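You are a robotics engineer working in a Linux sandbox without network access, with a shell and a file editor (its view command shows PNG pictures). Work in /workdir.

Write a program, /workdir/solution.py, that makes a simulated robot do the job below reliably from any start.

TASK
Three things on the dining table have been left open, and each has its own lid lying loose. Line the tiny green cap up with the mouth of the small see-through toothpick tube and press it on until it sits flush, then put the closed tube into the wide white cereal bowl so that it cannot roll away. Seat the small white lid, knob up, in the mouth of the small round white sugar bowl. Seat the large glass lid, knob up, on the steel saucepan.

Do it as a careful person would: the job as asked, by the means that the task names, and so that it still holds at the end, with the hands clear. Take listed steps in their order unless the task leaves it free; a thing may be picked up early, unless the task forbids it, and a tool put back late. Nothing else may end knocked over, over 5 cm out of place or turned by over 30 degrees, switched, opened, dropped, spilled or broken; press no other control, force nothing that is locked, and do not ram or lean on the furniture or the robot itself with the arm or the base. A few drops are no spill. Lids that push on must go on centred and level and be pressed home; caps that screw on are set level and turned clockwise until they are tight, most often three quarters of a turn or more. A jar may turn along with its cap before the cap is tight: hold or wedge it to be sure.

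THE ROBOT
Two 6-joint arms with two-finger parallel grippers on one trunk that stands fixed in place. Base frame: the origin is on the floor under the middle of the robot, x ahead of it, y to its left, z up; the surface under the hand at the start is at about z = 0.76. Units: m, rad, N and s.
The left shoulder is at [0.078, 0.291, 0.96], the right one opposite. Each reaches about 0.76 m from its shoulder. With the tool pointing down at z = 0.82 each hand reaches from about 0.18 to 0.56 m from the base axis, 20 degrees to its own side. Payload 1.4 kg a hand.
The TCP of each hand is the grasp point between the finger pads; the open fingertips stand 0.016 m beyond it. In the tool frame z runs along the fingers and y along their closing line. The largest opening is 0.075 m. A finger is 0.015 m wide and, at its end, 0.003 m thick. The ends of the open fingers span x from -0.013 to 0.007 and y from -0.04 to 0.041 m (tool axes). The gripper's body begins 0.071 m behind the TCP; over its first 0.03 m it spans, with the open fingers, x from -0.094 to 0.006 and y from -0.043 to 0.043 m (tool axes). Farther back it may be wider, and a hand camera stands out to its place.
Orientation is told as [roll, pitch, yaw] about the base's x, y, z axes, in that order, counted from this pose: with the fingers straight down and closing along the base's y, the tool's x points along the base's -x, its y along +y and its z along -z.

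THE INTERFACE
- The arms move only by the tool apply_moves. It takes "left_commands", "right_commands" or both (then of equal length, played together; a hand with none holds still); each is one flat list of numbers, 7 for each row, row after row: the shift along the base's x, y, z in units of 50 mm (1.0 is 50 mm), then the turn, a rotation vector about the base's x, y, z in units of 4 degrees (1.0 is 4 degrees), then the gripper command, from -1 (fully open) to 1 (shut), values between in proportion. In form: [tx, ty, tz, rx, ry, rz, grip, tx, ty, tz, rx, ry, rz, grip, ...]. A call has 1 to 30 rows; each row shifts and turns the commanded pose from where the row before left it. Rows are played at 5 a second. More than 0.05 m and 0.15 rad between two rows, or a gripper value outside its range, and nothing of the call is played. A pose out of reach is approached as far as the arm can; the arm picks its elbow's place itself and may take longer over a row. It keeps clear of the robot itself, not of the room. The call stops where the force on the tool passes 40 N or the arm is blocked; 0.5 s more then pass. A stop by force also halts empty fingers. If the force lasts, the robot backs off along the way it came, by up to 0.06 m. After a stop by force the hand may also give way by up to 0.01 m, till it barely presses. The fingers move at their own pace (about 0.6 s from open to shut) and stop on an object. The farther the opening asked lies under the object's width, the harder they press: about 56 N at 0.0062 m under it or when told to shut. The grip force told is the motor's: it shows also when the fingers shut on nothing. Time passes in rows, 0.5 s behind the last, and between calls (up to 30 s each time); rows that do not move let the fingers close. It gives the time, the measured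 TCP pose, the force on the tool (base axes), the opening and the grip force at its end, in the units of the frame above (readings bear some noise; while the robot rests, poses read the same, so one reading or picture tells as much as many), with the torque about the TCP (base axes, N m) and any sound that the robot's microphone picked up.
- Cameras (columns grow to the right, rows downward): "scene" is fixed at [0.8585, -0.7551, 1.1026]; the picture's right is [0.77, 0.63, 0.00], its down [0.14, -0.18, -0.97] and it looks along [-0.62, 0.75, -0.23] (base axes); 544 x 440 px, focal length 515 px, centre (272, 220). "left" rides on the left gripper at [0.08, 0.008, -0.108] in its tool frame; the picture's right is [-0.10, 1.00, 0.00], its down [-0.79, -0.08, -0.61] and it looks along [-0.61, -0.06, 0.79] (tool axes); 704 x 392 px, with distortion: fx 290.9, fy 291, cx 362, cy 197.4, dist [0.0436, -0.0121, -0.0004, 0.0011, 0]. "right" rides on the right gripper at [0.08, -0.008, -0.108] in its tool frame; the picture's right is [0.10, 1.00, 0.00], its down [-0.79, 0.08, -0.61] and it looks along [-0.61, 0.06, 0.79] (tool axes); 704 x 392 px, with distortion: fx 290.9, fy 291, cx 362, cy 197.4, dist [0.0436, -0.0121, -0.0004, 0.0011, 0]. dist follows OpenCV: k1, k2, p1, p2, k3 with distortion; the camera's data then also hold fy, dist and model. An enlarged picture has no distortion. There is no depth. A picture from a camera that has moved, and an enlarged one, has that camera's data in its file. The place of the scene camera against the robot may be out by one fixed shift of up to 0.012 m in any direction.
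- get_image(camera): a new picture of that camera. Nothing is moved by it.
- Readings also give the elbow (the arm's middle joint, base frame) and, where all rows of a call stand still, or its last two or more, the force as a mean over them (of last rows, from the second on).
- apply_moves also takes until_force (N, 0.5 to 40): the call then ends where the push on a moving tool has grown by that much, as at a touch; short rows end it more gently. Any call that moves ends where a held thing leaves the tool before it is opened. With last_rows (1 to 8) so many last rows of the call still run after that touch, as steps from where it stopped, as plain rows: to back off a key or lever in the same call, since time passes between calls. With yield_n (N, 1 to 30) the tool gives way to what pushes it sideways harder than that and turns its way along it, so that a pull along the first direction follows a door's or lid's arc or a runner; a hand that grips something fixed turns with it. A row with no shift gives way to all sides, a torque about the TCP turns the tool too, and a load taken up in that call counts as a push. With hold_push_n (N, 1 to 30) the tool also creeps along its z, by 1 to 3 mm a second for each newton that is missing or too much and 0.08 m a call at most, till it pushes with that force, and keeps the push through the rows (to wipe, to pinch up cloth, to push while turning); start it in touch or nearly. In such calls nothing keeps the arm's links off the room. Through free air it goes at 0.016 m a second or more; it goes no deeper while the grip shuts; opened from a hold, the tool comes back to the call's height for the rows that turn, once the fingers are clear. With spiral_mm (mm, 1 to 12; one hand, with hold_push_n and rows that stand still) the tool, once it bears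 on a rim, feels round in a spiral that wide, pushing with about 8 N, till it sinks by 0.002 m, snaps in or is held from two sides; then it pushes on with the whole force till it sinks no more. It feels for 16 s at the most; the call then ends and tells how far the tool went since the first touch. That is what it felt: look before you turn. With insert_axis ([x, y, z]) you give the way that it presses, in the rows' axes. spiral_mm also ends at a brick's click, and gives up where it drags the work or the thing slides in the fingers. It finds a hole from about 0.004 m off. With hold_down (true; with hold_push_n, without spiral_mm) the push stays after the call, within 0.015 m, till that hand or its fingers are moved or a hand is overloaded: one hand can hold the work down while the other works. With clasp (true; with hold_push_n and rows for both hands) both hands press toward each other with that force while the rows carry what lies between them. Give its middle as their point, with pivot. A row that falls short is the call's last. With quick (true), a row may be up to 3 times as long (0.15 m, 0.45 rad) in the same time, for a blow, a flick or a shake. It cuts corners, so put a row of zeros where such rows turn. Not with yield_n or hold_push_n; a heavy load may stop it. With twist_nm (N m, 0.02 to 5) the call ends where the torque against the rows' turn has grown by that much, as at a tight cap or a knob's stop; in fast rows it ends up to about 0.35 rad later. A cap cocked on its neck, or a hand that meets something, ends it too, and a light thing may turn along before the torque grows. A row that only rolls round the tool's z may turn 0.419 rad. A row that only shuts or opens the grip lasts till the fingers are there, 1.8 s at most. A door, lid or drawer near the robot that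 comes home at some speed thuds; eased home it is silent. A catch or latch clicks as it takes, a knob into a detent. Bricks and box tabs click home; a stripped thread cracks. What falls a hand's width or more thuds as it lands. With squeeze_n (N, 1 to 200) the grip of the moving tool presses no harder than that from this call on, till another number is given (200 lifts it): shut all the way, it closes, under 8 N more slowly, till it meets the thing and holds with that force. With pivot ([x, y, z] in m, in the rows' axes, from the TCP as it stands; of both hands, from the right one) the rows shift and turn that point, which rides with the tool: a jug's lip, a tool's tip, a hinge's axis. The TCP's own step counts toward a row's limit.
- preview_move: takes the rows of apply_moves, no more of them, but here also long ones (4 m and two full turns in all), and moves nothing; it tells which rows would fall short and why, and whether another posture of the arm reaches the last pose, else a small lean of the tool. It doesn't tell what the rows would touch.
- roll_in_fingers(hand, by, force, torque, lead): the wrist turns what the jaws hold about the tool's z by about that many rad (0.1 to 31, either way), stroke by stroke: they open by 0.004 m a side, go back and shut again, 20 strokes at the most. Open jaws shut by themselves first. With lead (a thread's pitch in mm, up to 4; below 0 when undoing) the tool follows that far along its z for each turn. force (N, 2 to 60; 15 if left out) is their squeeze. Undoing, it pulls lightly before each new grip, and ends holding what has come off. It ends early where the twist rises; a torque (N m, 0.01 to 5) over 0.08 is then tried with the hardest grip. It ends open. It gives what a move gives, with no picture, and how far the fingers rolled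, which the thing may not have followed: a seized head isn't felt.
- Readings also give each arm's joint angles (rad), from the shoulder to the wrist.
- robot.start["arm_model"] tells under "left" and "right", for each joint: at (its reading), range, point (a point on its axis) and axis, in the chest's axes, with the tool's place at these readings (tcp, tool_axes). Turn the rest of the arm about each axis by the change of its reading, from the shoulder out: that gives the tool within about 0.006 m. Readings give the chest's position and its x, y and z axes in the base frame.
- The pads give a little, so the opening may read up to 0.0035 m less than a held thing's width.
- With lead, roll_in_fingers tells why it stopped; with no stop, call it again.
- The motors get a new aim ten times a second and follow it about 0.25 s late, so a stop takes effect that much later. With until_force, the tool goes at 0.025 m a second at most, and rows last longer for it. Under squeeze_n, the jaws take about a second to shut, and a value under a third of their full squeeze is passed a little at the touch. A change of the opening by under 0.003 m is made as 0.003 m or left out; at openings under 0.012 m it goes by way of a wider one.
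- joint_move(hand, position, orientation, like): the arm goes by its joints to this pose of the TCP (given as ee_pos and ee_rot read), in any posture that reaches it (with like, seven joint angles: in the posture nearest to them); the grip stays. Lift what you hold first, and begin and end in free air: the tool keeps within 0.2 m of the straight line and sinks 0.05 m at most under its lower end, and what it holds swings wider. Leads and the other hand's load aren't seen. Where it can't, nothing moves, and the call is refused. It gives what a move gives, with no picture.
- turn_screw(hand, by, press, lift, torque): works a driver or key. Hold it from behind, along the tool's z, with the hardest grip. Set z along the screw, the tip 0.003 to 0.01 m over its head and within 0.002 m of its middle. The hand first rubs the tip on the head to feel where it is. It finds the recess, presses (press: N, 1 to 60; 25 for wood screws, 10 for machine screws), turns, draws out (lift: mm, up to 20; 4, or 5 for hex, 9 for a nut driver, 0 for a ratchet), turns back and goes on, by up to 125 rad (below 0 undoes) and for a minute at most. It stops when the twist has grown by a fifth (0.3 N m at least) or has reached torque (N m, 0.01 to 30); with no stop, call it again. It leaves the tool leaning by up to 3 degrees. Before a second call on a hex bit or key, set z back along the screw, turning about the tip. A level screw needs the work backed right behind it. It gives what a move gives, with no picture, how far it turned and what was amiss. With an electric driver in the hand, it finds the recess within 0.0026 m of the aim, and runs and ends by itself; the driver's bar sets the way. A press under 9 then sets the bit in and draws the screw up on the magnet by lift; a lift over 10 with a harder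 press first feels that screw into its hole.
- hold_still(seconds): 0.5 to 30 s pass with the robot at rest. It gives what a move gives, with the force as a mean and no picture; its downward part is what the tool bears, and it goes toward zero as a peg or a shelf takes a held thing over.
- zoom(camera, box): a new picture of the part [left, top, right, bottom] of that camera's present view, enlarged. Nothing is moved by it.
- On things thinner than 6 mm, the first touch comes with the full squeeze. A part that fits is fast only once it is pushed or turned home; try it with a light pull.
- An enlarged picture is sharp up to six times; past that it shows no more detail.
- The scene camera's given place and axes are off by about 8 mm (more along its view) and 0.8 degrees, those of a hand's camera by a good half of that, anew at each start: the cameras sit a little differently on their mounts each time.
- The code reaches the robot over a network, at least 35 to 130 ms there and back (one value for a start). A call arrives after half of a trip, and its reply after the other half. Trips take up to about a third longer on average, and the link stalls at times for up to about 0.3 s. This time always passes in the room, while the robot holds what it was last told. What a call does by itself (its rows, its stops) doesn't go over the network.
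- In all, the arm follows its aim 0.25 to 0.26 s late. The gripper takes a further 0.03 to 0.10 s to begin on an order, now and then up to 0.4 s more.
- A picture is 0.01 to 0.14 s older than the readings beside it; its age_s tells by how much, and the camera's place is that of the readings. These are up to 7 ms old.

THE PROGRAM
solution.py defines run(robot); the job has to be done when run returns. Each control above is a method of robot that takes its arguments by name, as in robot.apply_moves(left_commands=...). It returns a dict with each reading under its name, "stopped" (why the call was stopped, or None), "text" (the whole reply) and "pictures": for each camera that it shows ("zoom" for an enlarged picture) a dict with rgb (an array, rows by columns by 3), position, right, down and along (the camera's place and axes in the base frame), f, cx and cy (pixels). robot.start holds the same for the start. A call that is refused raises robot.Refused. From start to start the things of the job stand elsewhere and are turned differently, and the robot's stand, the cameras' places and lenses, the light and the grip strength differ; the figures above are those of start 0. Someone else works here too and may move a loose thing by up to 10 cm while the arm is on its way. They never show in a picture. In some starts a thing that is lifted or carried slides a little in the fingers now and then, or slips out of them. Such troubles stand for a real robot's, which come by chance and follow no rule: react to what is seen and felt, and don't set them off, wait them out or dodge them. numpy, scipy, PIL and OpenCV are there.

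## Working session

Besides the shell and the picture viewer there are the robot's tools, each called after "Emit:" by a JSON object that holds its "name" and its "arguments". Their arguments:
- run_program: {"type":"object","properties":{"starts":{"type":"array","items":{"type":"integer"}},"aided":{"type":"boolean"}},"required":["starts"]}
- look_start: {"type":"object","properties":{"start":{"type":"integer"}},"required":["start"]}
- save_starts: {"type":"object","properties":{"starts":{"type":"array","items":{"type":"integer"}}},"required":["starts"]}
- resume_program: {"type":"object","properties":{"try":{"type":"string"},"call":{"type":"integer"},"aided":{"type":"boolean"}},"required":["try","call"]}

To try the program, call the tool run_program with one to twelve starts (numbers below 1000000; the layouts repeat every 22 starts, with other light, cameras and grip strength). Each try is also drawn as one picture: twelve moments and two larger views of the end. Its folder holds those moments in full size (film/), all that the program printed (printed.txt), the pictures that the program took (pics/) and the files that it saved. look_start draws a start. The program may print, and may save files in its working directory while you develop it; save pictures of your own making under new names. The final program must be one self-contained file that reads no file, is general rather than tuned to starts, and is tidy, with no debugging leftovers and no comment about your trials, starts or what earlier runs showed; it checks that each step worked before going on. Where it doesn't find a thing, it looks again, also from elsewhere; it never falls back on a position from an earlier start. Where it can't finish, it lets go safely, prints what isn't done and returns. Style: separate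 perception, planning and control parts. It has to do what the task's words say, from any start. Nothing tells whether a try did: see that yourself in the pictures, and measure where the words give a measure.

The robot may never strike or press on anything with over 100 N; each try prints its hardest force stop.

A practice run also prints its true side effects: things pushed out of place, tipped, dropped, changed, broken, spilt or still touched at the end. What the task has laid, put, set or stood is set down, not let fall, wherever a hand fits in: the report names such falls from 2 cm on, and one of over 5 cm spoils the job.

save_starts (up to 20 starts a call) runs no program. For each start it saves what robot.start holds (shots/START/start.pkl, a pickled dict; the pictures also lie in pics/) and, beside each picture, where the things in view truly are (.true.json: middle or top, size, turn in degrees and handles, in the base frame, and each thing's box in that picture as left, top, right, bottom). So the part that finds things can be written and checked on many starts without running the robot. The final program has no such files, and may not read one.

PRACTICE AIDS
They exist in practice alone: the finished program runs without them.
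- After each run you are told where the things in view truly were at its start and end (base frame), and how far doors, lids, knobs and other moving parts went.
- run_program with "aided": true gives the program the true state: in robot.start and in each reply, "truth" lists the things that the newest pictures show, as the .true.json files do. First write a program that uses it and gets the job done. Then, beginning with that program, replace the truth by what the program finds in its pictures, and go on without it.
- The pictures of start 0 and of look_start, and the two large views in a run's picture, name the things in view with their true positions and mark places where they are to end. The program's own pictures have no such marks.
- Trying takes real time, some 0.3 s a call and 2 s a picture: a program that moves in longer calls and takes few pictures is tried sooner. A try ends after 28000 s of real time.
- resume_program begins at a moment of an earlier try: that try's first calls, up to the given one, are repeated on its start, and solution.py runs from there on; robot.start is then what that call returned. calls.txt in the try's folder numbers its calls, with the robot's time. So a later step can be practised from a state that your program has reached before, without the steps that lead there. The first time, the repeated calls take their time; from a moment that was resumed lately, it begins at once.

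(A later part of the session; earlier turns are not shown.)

View /workdir/runs/028_start133/film.png

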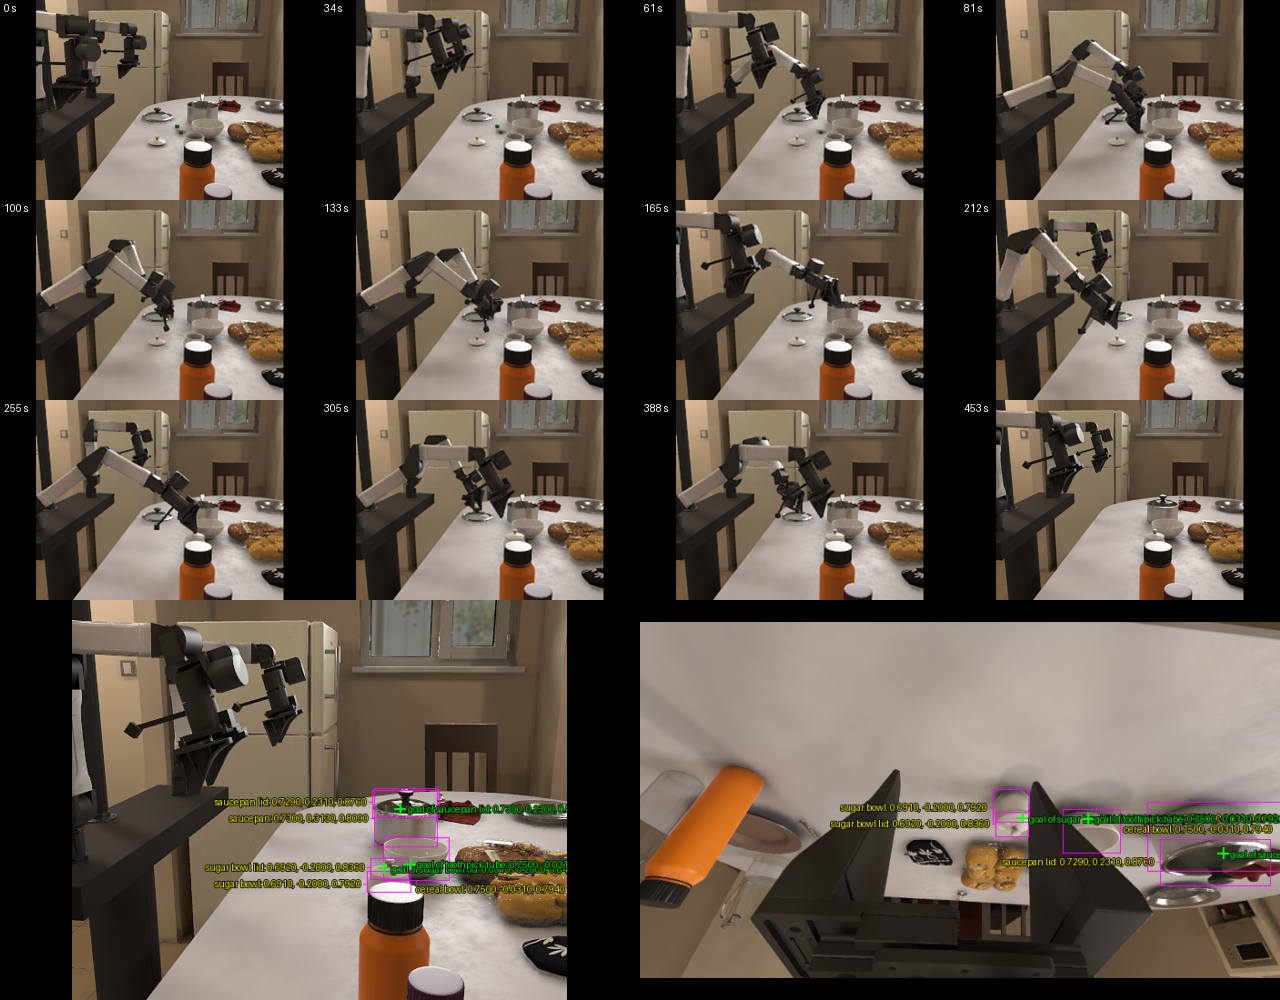

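```bash
cd /workdir && ls && wc -l src/*.py && cat mkx.sh && cat exp/lim.py && ls runs | tail -5
```

```text
ba.py
camerr.pkl
cat.py
crop.py
dev.py
ed.py
exp
fuzz.py
lg
lib.py
log.txt
mk.sh
mkf.py
mkx.sh
mont.py
pics
replay.py
runs
shots
show.py
sm
solution.py
src
start0
t1.py
t10.py
t11.py
t12.py
t13.py
t14.py
t15.py
t16.py
t17.py
t18.py
t19.py
t2.py
t20.py
t21.py
t22.py
t23.py
t24.py
t25.py
t26.py
t27.py
t28.py
t29.py
t3.py
t30.py
t31.py
t32.py
t33.py
t34.py
t35.py
t36.py
t37.py
t38.py
t39.py
t4.py
t40.py
t41.py
t42.py
t43.py
t44.py
t45.py
t5.py
t6.py
t7.py
t8.py
t9.py
tab.py
unused.py
v
   132 src/a_geo.py
   274 src/b_models.py
   233 src/c_vision.py
   267 src/d_world.py
   262 src/e_eyes.py
   401 src/f_plan.py
   176 src/g_control.py
    86 src/geo.py
   522 src/h_job.py
   136 src/vis0.py
  2489 total
#!/bin/bash
# mkx.sh [extra files]: solution + logging hooks;  RES="'012_start3',41,'code'" for resuming
cd /workdir; (cat src/[a-h]_*.py "$@"; [ -n "$RES" ] && echo "RESUME=($RES)"; cat exp/hooks.py) > solution.py
mkdir -p /tmp/smoke; cd /tmp/smoke; python3 -c "import runpy;runpy.run_path('/workdir/solution.py')" && echo built; python3 -m pyflakes /workdir/solution.py 2>/dev/null | grep -v "unused\|redefinition" | head
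LIMIT,TROUBLES=900,9
028_start135
028_start139
028_start144
028_start148
028_start151
```

```bash
cd /workdir && cat src/h_job.py
```

```text
# ---------------------------------------------------------------------------------------------------------------------
# The job: skills that join perception, planning and control, and the steps made of them
# ---------------------------------------------------------------------------------------------------------------------

class Missing(Trouble):
    """A thing wasn't found from any of the lookouts."""


def need(result, otherwise):
    """Passes on a result, or raises Trouble if there is none."""
    if result is None or result is False:
        raise Trouble(otherwise)
    return result


class Skills:
    """Finding, taking, carrying and setting down things."""

    def __init__(self, robot):
        self.world = World(robot.start)
        self.eyes, self.planner, self.arms = Eyes(robot, self.world), Planner(self.world), Arms(robot, self.world)
        self.hands, self.things = list(self.world.hands.values()), self.world.things

    def free_hands(self):
        return [hand for hand in self.hands if not self.world.held_by(hand)]

    def go(self, hand, goal):
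        held = self.world.held_by(hand)
        self.arms.follow(hand, self.planner.route(hand, goal), 0.7 if held else 1.0)
        for thing in held:
            self.world.loosen(thing, 0.2)

    def travel(self, hand, goal):
        """Takes a hand to a tool pose, once the other is out of its way."""
        other = self.world.other(hand)
        aside = self.planner.out_of_way(other, goal)
        if aside is not None:
            self.go(other, aside)
        self.go(hand, goal)

    def locate(self, *things):
        """Looks from one place after another until all these things are found. Returns whether they were."""
        for thing in things:
            if not thing.sure and thing.last_seen is not None and self.free_hands():
                self.look_at(thing, 0.26, *things)
        for hand, lookout in self.planner.lookouts():
            if all(thing.sure for thing in things):
                break
            if hand in self.free_hands():
                self.arms.open(hand)
                self.travel(hand, lookout)
                self.eyes.glance(hand, *things)
        return all(thing.sure for thing in things)

    def require(self, *things):
        if not self.locate(*things):
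            raise Missing("can't find the " + " or the ".join(thing.name for thing in things if not thing.sure))

    def look_at(self, thing, distance, *wanted):
        """Has the nearest free hand look where a thing was last seen. Returns that hand, or None if none can."""
        for hand in sorted(self.free_hands(), key=lambda hand: np.linalg.norm(hand.pose[:3, 3] - thing.last_seen)):
            viewpoint = self.planner.viewpoint(hand, thing.last_seen, distance, thing.shape.size + 0.02)
            if viewpoint is not None:
                self.arms.open(hand)
                self.travel(hand, viewpoint)
                self.eyes.glance(hand, *wanted)
                return hand

    def catch_up(self):
        """Looks for the things that have left their places, as they may now stand in the way."""
        for thing in self.things.values():
            if thing.strayed:
                self.look_at(thing, 0.3)
                thing.strayed = False

    def confirm(self, hand, *things):
        """Makes sure from close by that the things are where they are believed to be."""
        seen = self.eyes.inspect(hand, *things)
        if not all(seen):
            seen = self.eyes.inspect(hand, *things)
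        for thing, there in zip(things, seen):
            if not there and not thing.holder:
                thing.sure = False
        need(all(seen), "the " + things[np.argmin(seen)].name + " isn't where it was")

    def close_in(self, hand, thing, local, near):
        """Brings an open hand from close by round a thing, watching it all the way, and grips it."""
        grip, width = GRIPS[thing.name], width_of(thing, local)

        def goal():
            return tool_for(thing.pose, local, near)

        def watch():
            if self.eyes.in_sight(hand, thing):
                self.confirm(hand, thing)

        self.arms.open(hand, width + SPREAD)
        for distance in (0.03, 0.012):
            self.arms.follow(hand, [ahead(goal(), -distance)], 0.5)
            watch()
        self.arms.settle(hand, goal(), 1.5 * MM, 3)
        watch()
        self.arms.settle(hand, goal(), 1.2 * MM, 4)
        leeway = grip.leeway * min(1 + 0.5 * self.planner.wariness(near), 2)
        if np.linalg.norm(difference(goal(), hand.pose)[:3]) > leeway:
            raise Trouble(f"the fingers didn't get round the {thing.name}")
        off = apply(inverse(hand.pose) @ thing.pose, UP * grip.station) - apply(local, UP * grip.station)
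        self.arms.shut(hand, grip.squeeze)
        if abs(hand.opening - width) > 4 * MM:
            self.arms.open(hand, width + SPREAD)
            self.world.loosen(thing)
            raise Trouble(f"the grip on the {thing.name} missed")
        self.world.place(thing, hand.pose @ shifted(local, off * [1, 0, 1]), np.array([1.5, 0.4, 1.5]) * MM,
                         np.array([1, 2, 1]) * DEG, hand)

    def pick(self, thing, hands, target=lambda: None, holds=None):
        """Takes a thing up with one of the hands, in such a way that it can be set down at `target`."""
        for _ in range(4):
            self.catch_up()
            self.require(thing)
            grasp = self.planner.grasp(thing, hands, target(), holds)
            if not grasp:
                self.world.lose(thing)
                raise Trouble(f"no way to grip the {thing.name}")
            hand = grasp.hand
            self.arms.open(hand)
            self.travel(hand, approach(grasp.pose))
            self.eyes.glance(hand)
            strays = any(other.strayed for other in self.things.values())
            if not all(self.eyes.inspect(hand, thing)):
                thing.sure = False
                self.planner.note_mishap()
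                self.eyes.glance(hand, thing)
            elif self.planner.still_good(grasp, thing, thing.pose) and not strays:
                break
        else:
            raise Trouble(f"the {thing.name} can't be made out from close by")
        self.close_in(hand, thing, grasp.local, grasp.pose)
        back = 0.02 if thing.small else 0.0
        off_plate = shifted(hand.pose, [max(PLATE[:, 0].max() + 0.02 + thing.shape.radius - thing.middle[0], 0), 0, 0])
        lift = [raised(ahead(off_plate, -back / 2), 0.012), raised(ahead(off_plate, -back), 0.028)]
        self.arms.follow(hand, lift, 0.35)
        self.world.jolt(hand)
        self.eyes.inspect(hand, thing)

    def let_go(self, hand, opening, shift, turn):
        """Opens a hand; what it held then stands about there, with these standard errors."""
        self.world.jolt(hand)
        for thing in self.world.held_by(hand):
            self.world.place(thing, thing.pose, shift, turn)
            thing.last_seen = thing.middle
        self.arms.open(hand, opening)

    def lower(self, hand, goal, most=0.015):
        """Lowers a held thing onto what bears it at the tool pose `goal`, or at the `most` that much lower, and takes
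        the strain off the arm. Returns whether the thing was borne."""
        def height():
            return hand.pose[2, 3] - goal[2, 3]

        for step in np.arange(9 * MM, -most - MM, -4 * MM):
            if step < height() - 2 * MM or step < 0:
                self.arms.push(hand, [raised(goal, step)])
            borne = step < 0 and height() > step + 4 * MM
            if borne:
                break
        self.arms.relax(hand, 2 * MM)
        return bool(borne)

    def put_down(self, hand, use=None):
        """Sets what a hand holds down on the table, where it can be taken again for a later use."""
        thing = self.world.held_by(hand)[0]
        goal = need(self.planner.resting_place(thing, use or Use(self.hands)), f"no free place for the {thing.name}")
        self.travel(hand, raised(goal, 0.025))
        self.eyes.glance(hand)
        self.arms.settle(hand, raised(goal, 12 * MM), 2.5 * MM, 3, slack=3 * MM)
        self.lower(hand, goal)
        self.let_go(hand, hand.opening + SPREAD, 3 * MM, 4 * DEG)
        self.arms.follow(hand, [ahead(hand.pose, -0.05)], 0.5)
        thing.sure = False

    def make_room(self, hemmed):
        """Pushes a thing that is hemmed in, or a loose part next to it, a little way aside with the shut fingers."""
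        push = self.planner.way_out(hemmed, self.free_hands())
        if not push:
            self.world.lose(hemmed)
            raise Trouble(f"there is no getting at the {hemmed.name}")
        hand, thing, planned, run_up = push.hand, push.thing, push.thing.middle, unit(push.shift) * RUN_UP
        self.arms.open(hand, 0)
        self.travel(hand, approach(push.start))
        self.eyes.glance(hand)
        if self.eyes.in_sight(hand, thing):
            self.confirm(hand, thing)
        need(thing.sure and bool(level_distance(thing.middle, planned) < 0.015), f"the {thing.name} has moved")
        start = shifted(push.start, thing.middle - planned)
        end = shifted(start, push.shift)
        self.arms.follow(hand, [ahead(start, -0.025), start], 0.4)
        self.world.rest(thing, shifted(thing.pose, push.shift), 10 * MM)
        thing.sure, thing.last_seen = False, thing.middle
        self.arms.follow(hand, [shifted(end, run_up)], 0.12)
        self.arms.follow(hand, [end, ahead(end, -0.025), approach(end)], 0.4)
        self.require(thing, hemmed)

    def fetch(self, thing, hands, target=lambda: None):
        """Picks a thing up for its use. One that is hemmed in is first freed, and one that lies wrong is laid anew."""
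        def can_grip(hands, holds=None):
            return self.planner.grasp(thing, hands, None if holds else target(), holds)

        self.require(thing)
        if not can_grip(hands):
            for hand in self.hands:
                if self.world.held_by(hand) and not can_grip(hands, all_holds(thing)):
                    self.put_down(hand, Use([hand]))
            if not can_grip(self.free_hands(), all_holds(thing)):
                self.make_room(thing)
            if not can_grip(hands):
                use = Use(hands, target())
                bed = self.planner.better_bed(thing, self.free_hands(), use)
                self.pick(thing, self.free_hands(), lambda: bed, all_holds(thing))
                self.put_down(thing.holder, use)
        self.pick(thing, hands, target)

    def park(self):
        for hand in self.free_hands():
            if np.linalg.norm(difference(self.planner.parking(hand), hand.pose)[:3]) > 0.05:
                self.go(hand, self.planner.parking(hand))


class Capping:
    """Puts the cap on the tube, with one in each hand."""

    def __init__(self, skills):
        self.skills, self.world = skills, skills.world
        self.eyes, self.planner, self.arms = skills.eyes, skills.planner, skills.arms
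        self.tube, self.cap, self.closed = (skills.things[name] for name in ("tube", "cap", "closed tube"))

    def watch(self):
        """Looks at tube and cap from both hands. Returns whether each was seen from the hand that holds the other."""
        pairs = ((self.tube, self.cap), (self.cap, self.tube))
        return [self.eyes.inspect(own.holder, own, other)[1] for own, other in pairs]

    def mouth(self):
        """The tube's mouth, with z along the tube and x across the fingers of the cap's hand, away from its camera."""
        z = self.tube.axis
        x = unit(np.cross(self.cap.holder.pose[:3, 1], z))
        return pose(np.column_stack([x, np.cross(z, x), z]), apply(self.tube.pose, UP * self.tube.shape.height))

    def offer(self, x, z, tilt=CAP_TILT):
        """The tool pose that has the cap's rim at x, z (mm) from the mouth, with its far side tilted up."""
        place = self.mouth() @ pose(rotation([0, -tilt, 0]), np.array([x, 0, z]) * MM)
        return tool_for(place, self.cap.local, self.cap.holder.pose)

    def rim(self):
        """Where the middle of the cap's rim is (mm) from the mouth."""
        return apply(inverse(self.mouth()), self.cap.pose[:3, 3]) / MM

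    def fetch_both(self):
        """Takes cap and tube, one in each hand. Freeing the one may mean putting the other down again."""
        for _ in range(4):
            self.skills.require(self.tube, self.cap)
            hand = self.planner.pair_hands(self.tube, self.cap)
            if not self.cap.holder:
                self.skills.fetch(self.cap, [self.world.other(hand)])
            elif not self.tube.holder:
                self.skills.fetch(self.tube, [hand])
        need(bool(self.tube.holder and self.cap.holder), "cap and tube can't both be taken")

    def make_out(self):
        """Gets one hand's load into the other's view, moving the cap from side to side if fingers hide it."""
        hand, across = self.cap.holder, self.tube.holder.pose[:3, 1]
        for shift in (0.01, -0.02, 0.01):
            if any(self.watch()):
                return
            self.arms.follow(hand, [shifted(hand.pose, across * shift)], 0.4)
            for own in self.skills.hands:
                self.world.jolt(own)
        need(any(self.watch()), "cap and tube can't be made out together")

    def line_up(self):
        """Brings the cap, tilted, just before the mouth."""
        tube, cap, hand = self.tube, self.cap, self.cap.holder
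        poses = self.planner.meeting(tube, cap)
        if poses is None:
            self.skills.put_down(hand)
            self.skills.put_down(tube.holder)
            raise Trouble("the hands can't bring cap and tube together as they hold them")
        self.skills.travel(tube.holder, poses[0])
        self.skills.go(hand, poses[1])
        for z in (25, 13):
            self.make_out()
            self.arms.follow(hand, [self.offer(-4.5, z)], 0.4)
        for z in (8, 7, 6, 6, 6):
            seen = self.watch()
            if any(seen) and np.all(np.abs(self.rim() - [-4.5, 0, 6]) < [1.5, 1.2, 3]):
                return
            self.arms.settle(hand, self.offer(-4.5, z), MM, 2)
        need(any(seen), "cap and tube can't be made out together")

    def look_again(self):
        """Where the cap's rim is after a touch, which may have shifted cap and tube in the fingers."""
        for thing in (self.tube, self.cap):
            self.world.loosen(thing, 0.15)
        self.watch()
        return self.rim()

    def withdraw(self, why):
        self.arms.follow(self.cap.holder, [shifted(self.cap.holder.pose, self.tube.axis * 0.04)], 0.25)
        raise Trouble(why)

    def hook(self):
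        """Hooks the cap's low side over the neck, so that its rim rides on the mouth."""
        hand = self.cap.holder
        for _ in range(3):
            self.arms.push(hand, [self.offer(-4.5, -1.5), self.offer(1.5, -2.5)], 0.06)
            if np.all(np.abs(self.look_again() - [-1, 0, -0.5]) < [2.2, 1.8, 2.5]):
                return
            self.arms.follow(hand, [shifted(hand.pose, self.tube.axis * 8 * MM), self.offer(-4.5, 9)], 0.2)
            self.watch()
            self.arms.settle(hand, self.offer(-4.5, 6), MM, 3)
        self.withdraw("the cap won't catch on the neck")

    def slide_on(self):
        """Rights the hooked cap and slides it down the neck. The soft arms take up the excess."""
        hand = self.cap.holder
        stages = ((2, -3, 2 / 3), (2, -4, 1 / 3), (2, -6, 0), (1.5, -17, 0))
        self.arms.push(hand, [self.offer(x, z, tilt * CAP_TILT) for x, z, tilt in stages], 0.15)
        for _ in range(2):
            rim = self.look_again()
            if self.arms.snapped or np.linalg.norm(rim[:2]) < 6 and rim[2] < -9:
                return
            if np.linalg.norm(rim[:2]) > 4 or rim[2] > -3:
                break
            self.arms.push(hand, [self.offer(0, -17, 0)])
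        self.withdraw("the cap didn't go over the neck")

    def press_home(self):
        """Presses the cap until it snaps. The cap's hand keeps the closed tube and looks whether the cap sits flush."""
        tube, cap, closed = self.tube, self.cap, self.closed
        hand, other, local = cap.holder, tube.holder, tube.local
        for forces in ((12, 15, 18, 21), (18,)):
            self.arms.press_together(hand, other, cap.middle, -tube.axis, forces)
            if not self.arms.snapped:
                self.withdraw("the cap won't go home")
            pressing, place = other.pose, ahead(cap.pose, -CAP_HOME)
            self.world.forget(tube)
            self.world.forget(cap)
            self.world.place(closed, place, MM, 2 * DEG, hand)
            self.arms.open(other, other.opening + SPREAD)
            self.arms.follow(other, [ahead(pressing, -0.02), raised(ahead(pressing, -0.06), 0.01)], 0.4)
            gap = self.eyes.cap_gap(hand, closed)
            if gap is None or gap < 1.2 * MM or len(forces) == 1:
                return
            self.world.place(cap, ahead(closed.pose, CAP_HOME), MM, 2 * DEG, hand)
            self.world.place(tube, ahead(closed.pose, -gap), MM, 2 * DEG, hand)
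            self.world.forget(closed)
            self.skills.close_in(other, tube, local, pressing)

    def __call__(self):
        if not self.arms.snapped:
            self.world.forget(self.closed)
            self.fetch_both()
            self.line_up()
            self.hook()
            self.slide_on()
        if self.tube.holder and self.cap.holder:
            self.press_home()


class Job:
    PATIENCE = 8

    def __init__(self, robot):
        self.skills = skills = Skills(robot)
        self.world, self.things = skills.world, skills.things
        self.eyes, self.planner, self.arms = skills.eyes, skills.planner, skills.arms

    def survey(self):
        for hand, view in self.eyes.wide.items():
            self.eyes.calibrate(hand, view)
            self.eyes.review(hand, view)
        self.arms.take_charge()
        self.skills.locate(*(thing for thing in self.things.values() if thing.name != "closed tube"))

    def stow_tube(self, tube, bowl):
        """Caps the tube and lays it in the cereal bowl."""
        skills = self.skills
        Capping(skills)()
        skills.require(tube, bowl)
        if self.in_bowl(tube, bowl):
            return
        nearest = self.planner.nearest_hand(bowl)
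        if tube.holder and self.planner.bedding(tube.holder, tube.local, tube, bowl) is None:
            skills.put_down(tube.holder, Use([nearest]))
        if not tube.holder:
            skills.fetch(tube, [nearest])
        hand = tube.holder

        def bedding():
            return need(self.planner.bedding(hand, tube.local, tube, bowl), "the hand can't reach into the cereal bowl")

        planned = bedding()
        skills.travel(hand, raised(planned, 0.075))
        self.eyes.glance(hand)
        self.eyes.inspect(hand, tube)
        skills.confirm(hand, bowl)
        goal = bedding()
        need(bool(np.linalg.norm(difference(goal, planned)[:3]) < 0.04), "the cereal bowl has moved")
        self.arms.follow(hand, [raised(goal, 0.06), raised(goal, 0.03), raised(goal, 0.012)], 0.5)
        self.arms.settle(hand, raised(goal, 10 * MM), 2.5 * MM, 2, slack=3 * MM)
        skills.lower(hand, goal, 3 * MM)
        skills.let_go(hand, 0.036, 8 * MM, 10 * DEG)
        self.arms.follow(hand, [raised(ahead(hand.pose, -0.008), 0.008), raised(ahead(hand.pose, -0.015), 0.085)], 0.4)
        self.world.lose(tube)
        skills.require(tube)
        need(self.in_bowl(tube, bowl), "the tube isn't in the cereal bowl")

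    @staticmethod
    def in_bowl(tube, bowl):
        return tube.sure and not tube.holder and level_distance(tube.middle, bowl.middle) < 0.6 * bowl.shape.radius

    @staticmethod
    def seated(lid, vessel, leeway=1.0):
        if lid.holder or not lid.sure or not vessel.known:
            return False
        off = lid.pose[:3, 3] - ahead(vessel.pose, SEATS[lid.name])[:3, 3]
        return bool(np.linalg.norm(off[:2]) < 7 * MM * leeway and abs(off[2]) < 0.015
                    and angle_between(lid.axis, vessel.axis) < leeway * (2.3 * MM / lid.shape.radius + 0.4 * DEG))

    def seat_lid(self, lid, vessel):
        """Seats a lid, knob up, on its vessel."""
        skills = self.skills
        skills.require(lid, vessel)
        if self.seated(lid, vessel):
            return

        def seat():
            return along_axis(vessel.pose[:3, 3] + UP * SEATS[lid.name])

        if not lid.holder:
            skills.fetch(lid, skills.free_hands(), seat)
        hand = lid.holder
        skills.require(vessel)
        way = self.planner.easiest(hand, lid, seat(), lid.local)
        if not np.isfinite(way.merit):
            skills.put_down(hand, Use(skills.hands, seat()))
            raise Trouble(f"the {vessel.name} is out of reach with the {lid.name} held so")

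        def goal(height):
            """The tool pose over the seat; a little short of it, as a hand that bears down slides the way it leans."""
            short = way.pose[:3, 2] * [1, 1, 0] * 4.5 * MM
            return shifted(tool_for(seat(), lid.local, way.pose), UP * height - short)

        skills.travel(hand, goal(0.035))
        self.eyes.glance(hand)
        skills.confirm(hand, lid, vessel)
        need(self.planner.still_good(way, lid, seat()), f"things have moved at the {vessel.name}")
        self.arms.follow(hand, [goal(0.025)], 0.5)
        for height in (0.018, 0.013):
            self.eyes.inspect(hand, lid, vessel)
            self.arms.settle(hand, goal(height), tries=1)
        self.arms.settle(hand, goal(0.013), 1.5 * MM, 3, slack=4 * MM)
        if not skills.lower(hand, goal(0)):
            self.arms.follow(hand, [goal(0.035)], 0.4)
            vessel.sure = False
            raise Trouble(f"nothing bears the {lid.name}")
        skills.let_go(hand, hand.opening + SPREAD, 4 * MM, 4 * DEG)
        self.arms.follow(hand, [raised(ahead(hand.pose, -0.02), 0.003), raised(ahead(hand.pose, -0.05), 0.035)], 0.4)
        skills.confirm(skills.look_at(lid, 0.2 + lid.shape.radius) or hand, lid)
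        need(self.seated(lid, vessel), f"the {lid.name} doesn't sit right")

    def attempt(self, step, *things):
        """Tries a step until it works, and leaves the hands empty. Returns whether it worked."""
        patience = self.PATIENCE
        while patience > 0:
            try:
                step(*things)
                return True
            except Trouble as trouble:
                print(f"Trouble: {trouble}")
                self.planner.note_mishap()
                patience -= 4 if isinstance(trouble, Missing) else 1
        self.empty_hands()
        return False

    def empty_hands(self):
        for hand in self.skills.hands * 3:
            if self.world.held_by(hand):
                with contextlib.suppress(Trouble):
                    self.skills.put_down(hand)

    def look_over(self):
        """Takes the hands clear and has them look at the table once more."""
        self.skills.park()
        for hand in self.skills.hands:
            self.eyes.glance(hand)

    def holds(self, thing, vessel):
        """Whether a finished step still looks right from afar."""
        return self.in_bowl(thing, vessel) if thing.small else self.seated(thing, vessel, 2.0)

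    def run(self):
        things, done = self.things, set()
        steps = [(self.stow_tube, things["closed tube"], things["cereal bowl"]),
                 (self.seat_lid, things["sugar lid"], things["sugar bowl"]),
                 (self.seat_lid, things["glass lid"], things["saucepan"])]
        with contextlib.suppress(Trouble):
            self.survey()
        for _ in range(2):
            for step, thing, vessel in steps:
                if thing not in done and self.attempt(step, thing, vessel):
                    done.add(thing)
            clear = self.attempt(self.look_over)
            done = {thing for _, thing, vessel in steps if thing in done and self.holds(thing, vessel)}
            if len(done) == len(steps):
                break
        missing = ["the cap isn't pressed on"] * (not self.arms.snapped) + ["the hands aren't clear"] * (not clear)
        missing += [f"the {thing.name} isn't in its place at the {vessel.name}"
                    for _, thing, vessel in steps if thing not in done]
        print("Not done: " + "; ".join(missing) if missing else "All done.")


def run(robot):
    Job(robot).run()
```

```bash
cd /workdir && cat fuzz.py | head -70; cat exp/hooks.py; ./mkx.sh exp/lim.py
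```

```text
# job logic against a toy world with many random troubles: looks for crashes
exec(open('/workdir/lib.py').read())
from multiprocessing import Pool
import traceback, io
class Toy:
    class Refused(Exception): pass
    def __init__(s,i):
        s.rng=np.random.default_rng(i); s.start=start_of(i%22); s.true=truth_of(i%22); s.held={}; s.rate=s.rng.choice([.3,1,2]); s.calls=0; s.slips=0
        s.T={k:pose(Rotation.from_euler('xyz',s.start[k+'_ee_rot']).as_matrix()@TOOL_DOWN,s.start[k+'_ee_pos']) for k in('left','right')}; s.o={k:.075 for k in s.T}
    def p(s,x): return s.rng.random()<x*s.rate
    def reply(s,stopped=None,text=''):
        r=dict(stopped=stopped,text=text); s.calls+=1
        for k,T in s.T.items(): r.update({k+'_ee_pos':T[:3,3].tolist(),k+'_ee_rot':Rotation.from_matrix(T[:3,:3]@TOOL_DOWN.T).as_euler('xyz').tolist(),k+'_opening':s.o[k]})
        return r
    def joint_move(s,**k): return s.reply()
    def hold_still(s,**k): return s.reply()
    def preview_move(s,**k): return dict(text='near the other arm' if s.p(.05) else '')
    def fall(s,n,wild):
        sh=KINDS[n].shape; T=s.true[n]; c=apply(T,sh.middle)+wild*np.r_[s.rng.normal(0,.02,2),0]; floor=TABLE
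        R=T[:3,:3] if abs(T[2,2])>.9 else along_axis(np.zeros(3),T[:3,2]*[1,1,0])[:3,:3]
        if wild: R=KINDS[n].rests[s.rng.integers(len(KINDS[n].rests))]
        for v in VESSELS:
            if level_distance(c,s.true[v][:3,3])<.7*KINDS[v].shape.radius:
                floor+=VESSEL_FLOOR if n not in SEATS else SEATS[n]
                if n in SEATS and not wild and not s.p(.15): c=s.true[v][:3,3].copy()
                elif n in SEATS: c=c+[.008,0,0]
        for m,Q in s.true.items():
            d=level_distance(c,Q[:3,3]); need_=KINDS[m].shape.radius+sh.radius+.002
            if m!=n and floor==TABLE and d<need_ and m not in [x[0] for x in s.held.values()]: c=c+unit((c-Q[:3,3])*[1,1,0])*(need_-d)
        c[2]=floor+sh.resting_height(R); s.true[n]=pose(R,c-R@sh.middle)
    def apply_moves(s,**k):
        text=''
        for side in s.T:
            rows=np.reshape(k.get(side+'_commands',[]),(-1,7))
            for r in rows: s.T[side]=advanced(s.T[side],r[:6]*Arms.ROW_UNITS)
            if not len(rows): continue
            want=(1-rows[-1,6])/2*.075
            if side in s.held:
                n,local=s.held[side]; s.true[n]=s.T[side]@local
                if want>s.o[side]+.004: del s.held[side]; s.fall(n,0); s.o[side]=want
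                elif s.p(.007): del s.held[side]; s.fall(n,1); s.o[side]=0; s.slips+=1
            else:
                s.o[side]=want
                if 'squeeze_n' in k and not s.p(.08):
                    d,n=min((np.linalg.norm(apply(T,UP*GRIPS[n].station)-s.T[side][:3,3]),n) for n,T in s.true.items() if n in GRIPS)
                    if n=='closed tube' and any(x[0]==n for x in s.held.values()): s.o[side]=.02
                    elif d<.04: s.held[side]=n,inverse(s.T[side])@s.true[n]; s.o[side]=width_of(s.world.things[n],s.held[side][1])
        if 'left_commands' in k and 'right_commands' in k and len(s.held)==2 and 'cap' in s.true and not s.p(.4):
            side=next(x for x in s.held if s.held[x][0]=='cap'); s.true['closed tube']=ahead(s.true.pop('cap'),-CAP_HOME); del s.true['tube']
            s.held={side:('closed tube',inverse(s.T[side])@s.true['closed tube'])}; s.o['left' if side=='right' else 'right']=.02; text='heard: snap'
        if s.p(.006):
            n=s.rng.choice(list(s.true))
            if n not in [x[0] for x in s.held.values()] and s.true[n][2,3]<TABLE+.002:
                Q=shifted(s.true[n],level_direction(s.rng.uniform(0,7))*s.rng.uniform(.05,.1))
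                if all(level_distance(Q[:3,3],T[:3,3])>KINDS[m].shape.radius+KINDS[n].shape.radius+.015 for m,T in s.true.items() if m!=n): s.true[n]=Q
        return s.reply('force' if s.p(.006) else None,text)
class ToyEyes:
    def __init__(s,robot,world): s.r,s.world,s.wide=robot,world,{}; robot.world=world
    def see(s,t,near):
        T=s.r.true.get(t.name)
        if T is None: return t.holder is not None and not s.r.p(.05)
        if s.r.p(.05) or near and (not t.known or not t.holder and np.linalg.norm(apply(T,t.shape.middle)-t.middle)>.02): return False
        if not t.holder: s.world.rest(t,T,.002)
        t.sure,t.strayed,t.last_seen=True,False,t.middle; return True
    def glance(s,hand,*wanted):
        for t in s.world.things.values():
            if t.holder: continue
            if not t.small and t.known and not s.see(t,1) and t.sure and not s.world.covered(t): t.sure,t.strayed=False,np.linalg.norm(t.middle-hand.pose[:3,3])<.35
            if not t.sure and (not t.small or t in wanted) and not s.r.p(.2): s.see(t,0)
    def inspect(s,hand,*things): [t.middle for t in things]; return [s.see(t,1) for t in things]


import pickle, time, os, traceback, copy
np.set_printoptions(precision=4,suppress=True,linewidth=220)
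_LOG=open('log.txt','w'); _REC=[]; _ST={'calls':0,'clock':0,'truth':{},'pic':None,'depth':0,'npic':0}; _STATES={}
def log(*a): print(f"[{_ST['calls']:3d} {_ST['clock']:5.1f}]",*a,file=_LOG,flush=True)
TN={'sugar bowl lid':'sugar lid','sugar bowl':'sugar bowl','toothpick tube':'tube','cereal bowl':'cereal bowl','saucepan lid':'glass lid','saucepan':'saucepan'}
def truthd(tr):
    return {('cap' if t['name']=='lid' and t['size'][0]<0.03 else TN.get(t['name'])):t for t in tr}
def mm(v): return np.round(np.asarray(v)*1000,1)
def deg(v): return np.round(np.degrees(v),1)
class Spy:
    def __init__(s,r):
        s.r=r; s.start=r.start; s.Refused=r.Refused
        if r.start.get('truth'): _ST['truth'].update(truthd(r.start['truth']))
    def __getattr__(s,name):
        f=getattr(s.r,name)
        def g(**k):
            try: r=f(**k)
            except s.Refused as e:
                log('   REFUSED',name,str(e)[:300]); raise
            if _ST['clock']>globals().get('LIMIT',560) or _ST.get('troubles',0)>globals().get('TROUBLES',4): log('DEV LIMIT'); print('dev limit'); raise SystemExit
            _ST['calls']+=1; _ST['clock']=r.get('clock',_ST['clock'])
            if r.get('truth'): _ST['truth'].update(truthd(r['truth']))
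            if r.get('pictures') and name in('zoom','get_image'): _ST['pic']=(_ST['calls'],list(r['pictures'])[0]); _ST['npic']+=1
            if name not in('zoom','get_image'):
                ex=[l for l in r['text'].split('\n') if not l.startswith(('left_','right_','clock','chest','truth','left joints allow','right joints allow'))]
                o={a:b for a,b in k.items() if not a.endswith('commands')}
                sides=[a[:-9] for a in k if a.endswith('commands')]
                log('   mv' if name=='apply_moves' else '   '+name,*[f"{d[0]}{len(k[d+'_commands'])//7} {mm(r[d+'_ee_pos']).round().astype(int)} F{np.round(r.get(d+'_mean force',r[d+'_ft_force']),0).astype(int)} o{r[d+'_opening']*1000:.1f}" for d in sides if d+'_ee_pos' in r],o or '',r.get('stopped') or '',[l[:400] for l in ex if l.strip() and l!=r.get('stopped')] or '')
            return r
        return g
def _state(W):
    return dict(P=W.P.astype(np.float32).copy(),hands={k:dict(offsets=h.offsets.copy(),play=h.play.copy(),mount=h.mount.copy(),reading=h.reading.copy(),opening=h.opening) for k,h in W.hands.items()},
      things={k:(t.holder.side if t.holder else None,None if t.local is None else t.local.copy(),t.sure,t.last_seen) for k,t in W.things.items()})
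_fits=[]; _fc=fit_contour
def fit_contour(*a,**k):
    r=_fc(*a,**k)
    if r: _fits.append(r)
    return r
_vi=View.__init__
def _vinit(s,p): _vi(s,p); s.pic=_ST['pic']
View.__init__=_vinit
def _err(thing):
    tr=_ST['truth'].get(thing.name)
    return f" err {mm(thing.middle-np.array(tr['centre'])+([0,0.083,0] if thing.name=='saucepan' else 0))}" if tr else ''
def _wrap(name):
    f=getattr(Eyes,name)
    def g(s,hand,view,thing,*a,**k):
        arg=thing; thing=getattr(arg,'thing',arg)
        before=_state(s.world); _fits.clear(); p0=thing.pose if thing.known else None; c0=hand.camera; t=time.process_time()
        res=f(s,hand,view,arg,*a,**k); ok=bool(res) or name=='_accept'
        fs=[arg.fit] if name=='_accept' else [res.fit] if name=='propose' and res else sorted(_fits,key=lambda f:-f.quality)
        if name=='track' and not ok and not fs: return res
        d=''
        if ok and p0 is not None and name=='track':
            a0=inverse(c0)@p0; a1=inverse(hand.camera)@thing.pose
            d=f"in {mm(apply(a1,thing.shape.middle)-apply(a0,thing.shape.middle))} {deg(angle_between(a0[:3,2],a1[:3,2]))}"
        if ok and name!='propose': d+=f" at {mm(thing.middle).round().astype(int)}"+(f" ax {np.round(thing.axis,2)}" if thing.small or thing.holder or thing.axis[2]<0.9998 else '')+_err(thing)
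        if ok and name=='propose': d+=f" at {mm(apply(res.resting,thing.shape.middle)).round().astype(int)}"
        log(f"#{len(_REC)} {name} {hand.side[0]} {thing.name} {'OK' if ok else 'MISS'} f{view.f[0]:.0f} q{np.round([x.quality for x in fs[:2]],2)} c{fs[0].coverage if fs else 0:.2f} {d}"+(f" {time.process_time()-t:.1f}s" if time.process_time()-t>1 else ''))
        _REC.append(dict(kind=name,side=hand.side,pic=view.pic,thing=thing.name,ok=ok,before=before,after=_state(s.world),args=(a,k),truth=copy.deepcopy(_ST['truth']),tips={h.side:n for h,n in s.tip_views.items()},
            fit=(inverse(view.pose)@fs[0].pose,fs[0].quality) if fs else None))
        return res
    setattr(Eyes,name,g)
for _n in ('track','_accept','propose'): _wrap(_n)
def _short(a):
    if isinstance(a,Thing): return a.name
    if isinstance(a,Hand): return a.side
    if isinstance(a,Grasp): return f"Grasp({a.hand.side} lean {np.degrees(np.arctan2(-a.local[0,2],-a.local[2,2])):.0f} {_short(a.pose)} m{a.merit:.2f})"
    if isinstance(a,np.ndarray) and a.shape==(4,4): return f"T{mm(a[:3,3]).round().astype(int)}z{np.round(a[:3,2],2)}"
    if isinstance(a,np.ndarray) and a.ndim==1: return str(np.round(a,3))
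    if isinstance(a,(list,tuple)) or isinstance(a,np.ndarray): return '['+','.join(_short(x) for x in list(a)[:4])+']'
    if isinstance(a,float): return f'{a:.4f}'
    return '' if callable(a) else str(a)[:40]
def _trace(cls,name,result=False,save=False):
    f=getattr(cls,name)
    def g(s,*a,**k):
        if save: _save(name)
        if not result: log('>>',name,*map(_short,a))
        t=time.process_time()
        try: r=f(s,*a,**k)
        except Trouble as e:
            if not getattr(e,'logged',0): log('!! TROUBLE in',name,e); e.logged=1; _ST['troubles']=_ST.get('troubles',0)+(4 if isinstance(e,Missing) else 1)
            raise
        if result: log('==',name,*map(_short,a[:2]),'->',_short(r),f'{time.process_time()-t:.1f}s' if time.process_time()-t>1 else '')
        return r
    setattr(cls,name,g)
def _save(tag):
    x=_ST['job']
    _STATES[_ST['calls']]=dict(tag=tag,state=_state(x.world),P=x.world.P.copy(),aims={h.side:T for h,T in x.arms.aims.items()},grips={h.side:g for h,g in x.arms.grips.items()},tips={h.side:n for h,n in x.eyes.tip_views.items()},snapped=x.arms.snapped)
for _c,_ns,_kw in ((Skills,'locate look_at close_in put_down let_go make_room',{}),(Skills,'pick',dict(save=1)),(Capping,'fetch_both line_up hook slide_on press_home',dict(save=1)),(Job,'survey stow_tube seat_lid',dict(save=1)),
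    (Capping,'rim',dict(result=1)),(Skills,'lower',dict(result=1)),(Eyes,'cap_gap',dict(result=1)),(Arms,'press_together',dict(result=1)),(Planner,'meeting bedding resting_place viewpoint way_out',dict(result=1))):
    for _n in _ns.split():
        if hasattr(_c,_n): _trace(_c,_n,**_kw)
_st=Arms.steer
def _steer(s,hand,path,*a,**k): _ST['goal']=(hand,path[-1]); return _st(s,hand,path,*a,**k)
Arms.steer=_steer
_nt=Arms.note
def _note(s,reply):
    _nt(s,reply); g=_ST.pop('goal',None)
    if g:
        e=difference(g[0].pose,g[1])
        if np.linalg.norm(e[:3])<0.03: _LOG.seek(_LOG.tell()-1); print(f" off {mm(e[:3])} {deg(np.linalg.norm(e[3:]))}",file=_LOG,flush=True)
Arms.note=_note
_sd=Job.seated
def _seated(lid,v,*a):
    r=_sd(lid,v,*a)
    if lid.sure and v.known and not lid.holder and np.linalg.norm(lid.middle-v.middle)<0.08: log('== seated',lid.name,r,mm(lid.pose[:3,3]-ahead(v.pose,SEATS[lid.name])[:3,3]),deg(angle_between(lid.axis,v.axis)))
    return r
Job.seated=staticmethod(_seated)
_cg=Eyes.cap_gap
def _capgap(s,hand,th):
    before=_state(s.world); _fits.clear(); r=_cg(s,hand,th); log(f'#{len(_REC)} gapfits',np.round([f.quality for f in _fits],2),[mm((inverse(f.pose)@_fits[0].pose)[2,3]).item() for f in _fits[1:]])
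    _REC.append(dict(kind='gap',side=hand.side,pic=_ST['pic'],thing=th.name,ok=True,before=before,after=before,args=((),{}),truth=copy.deepcopy(_ST['truth']),tips={h.side:n for h,n in s.tip_views.items()},fit=None)); return r
Eyes.cap_gap=_capgap
RESUME=globals().get('RESUME')
_ji=Job.__init__
def _jinit(s,robot):
    if RESUME:
        R=pickle.load(open(f'/workdir/runs/{RESUME[0]}/rec.pkl','rb')); robot.start=R['start']
    _ji(s,robot); _ST['job']=s; _ST['start']=dict(robot.start)
    if RESUME:
        d=R['states'][RESUME[1]]; W=s.world; W.P=d['P']; _ST['calls']=RESUME[1]
        for k,h in W.hands.items():
            for a,b in d['state']['hands'][k].items(): setattr(h,a,b)
            s.arms.aims[h]=d['aims'][k]; s.arms.grips[h]=d['grips'][k]; s.eyes.tip_views[h]=d['tips'][k]
        for k,(hs,l,su,ls) in d['state']['things'].items(): t=W.things[k]; t.holder=W.hands[hs] if hs else None; t.local=l; t.sure=su; t.last_seen=ls
        s.arms.snapped=d['snapped']
        s.survey=lambda: exec(RESUME[2],globals(),dict(job=s,skills=s.skills,things=s.things))
Job.__init__=_jinit
_run=run
def run(robot):
    try: _run(Spy(robot))
    except SystemExit: pass
    except Exception: log(traceback.format_exc()); print(traceback.format_exc()[-700:])
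    finally:
        log('END pics',_ST['npic'],'cpu',round(time.process_time()))
        pickle.dump(dict(rec=_REC,start=_ST.get('start'),states=_STATES),open('rec.pkl','wb'))
built
```

```bash
cd /workdir && timeout 500 python3 fuzz.py "range(100,130)" | tail -8
```

```text
(no output)
```

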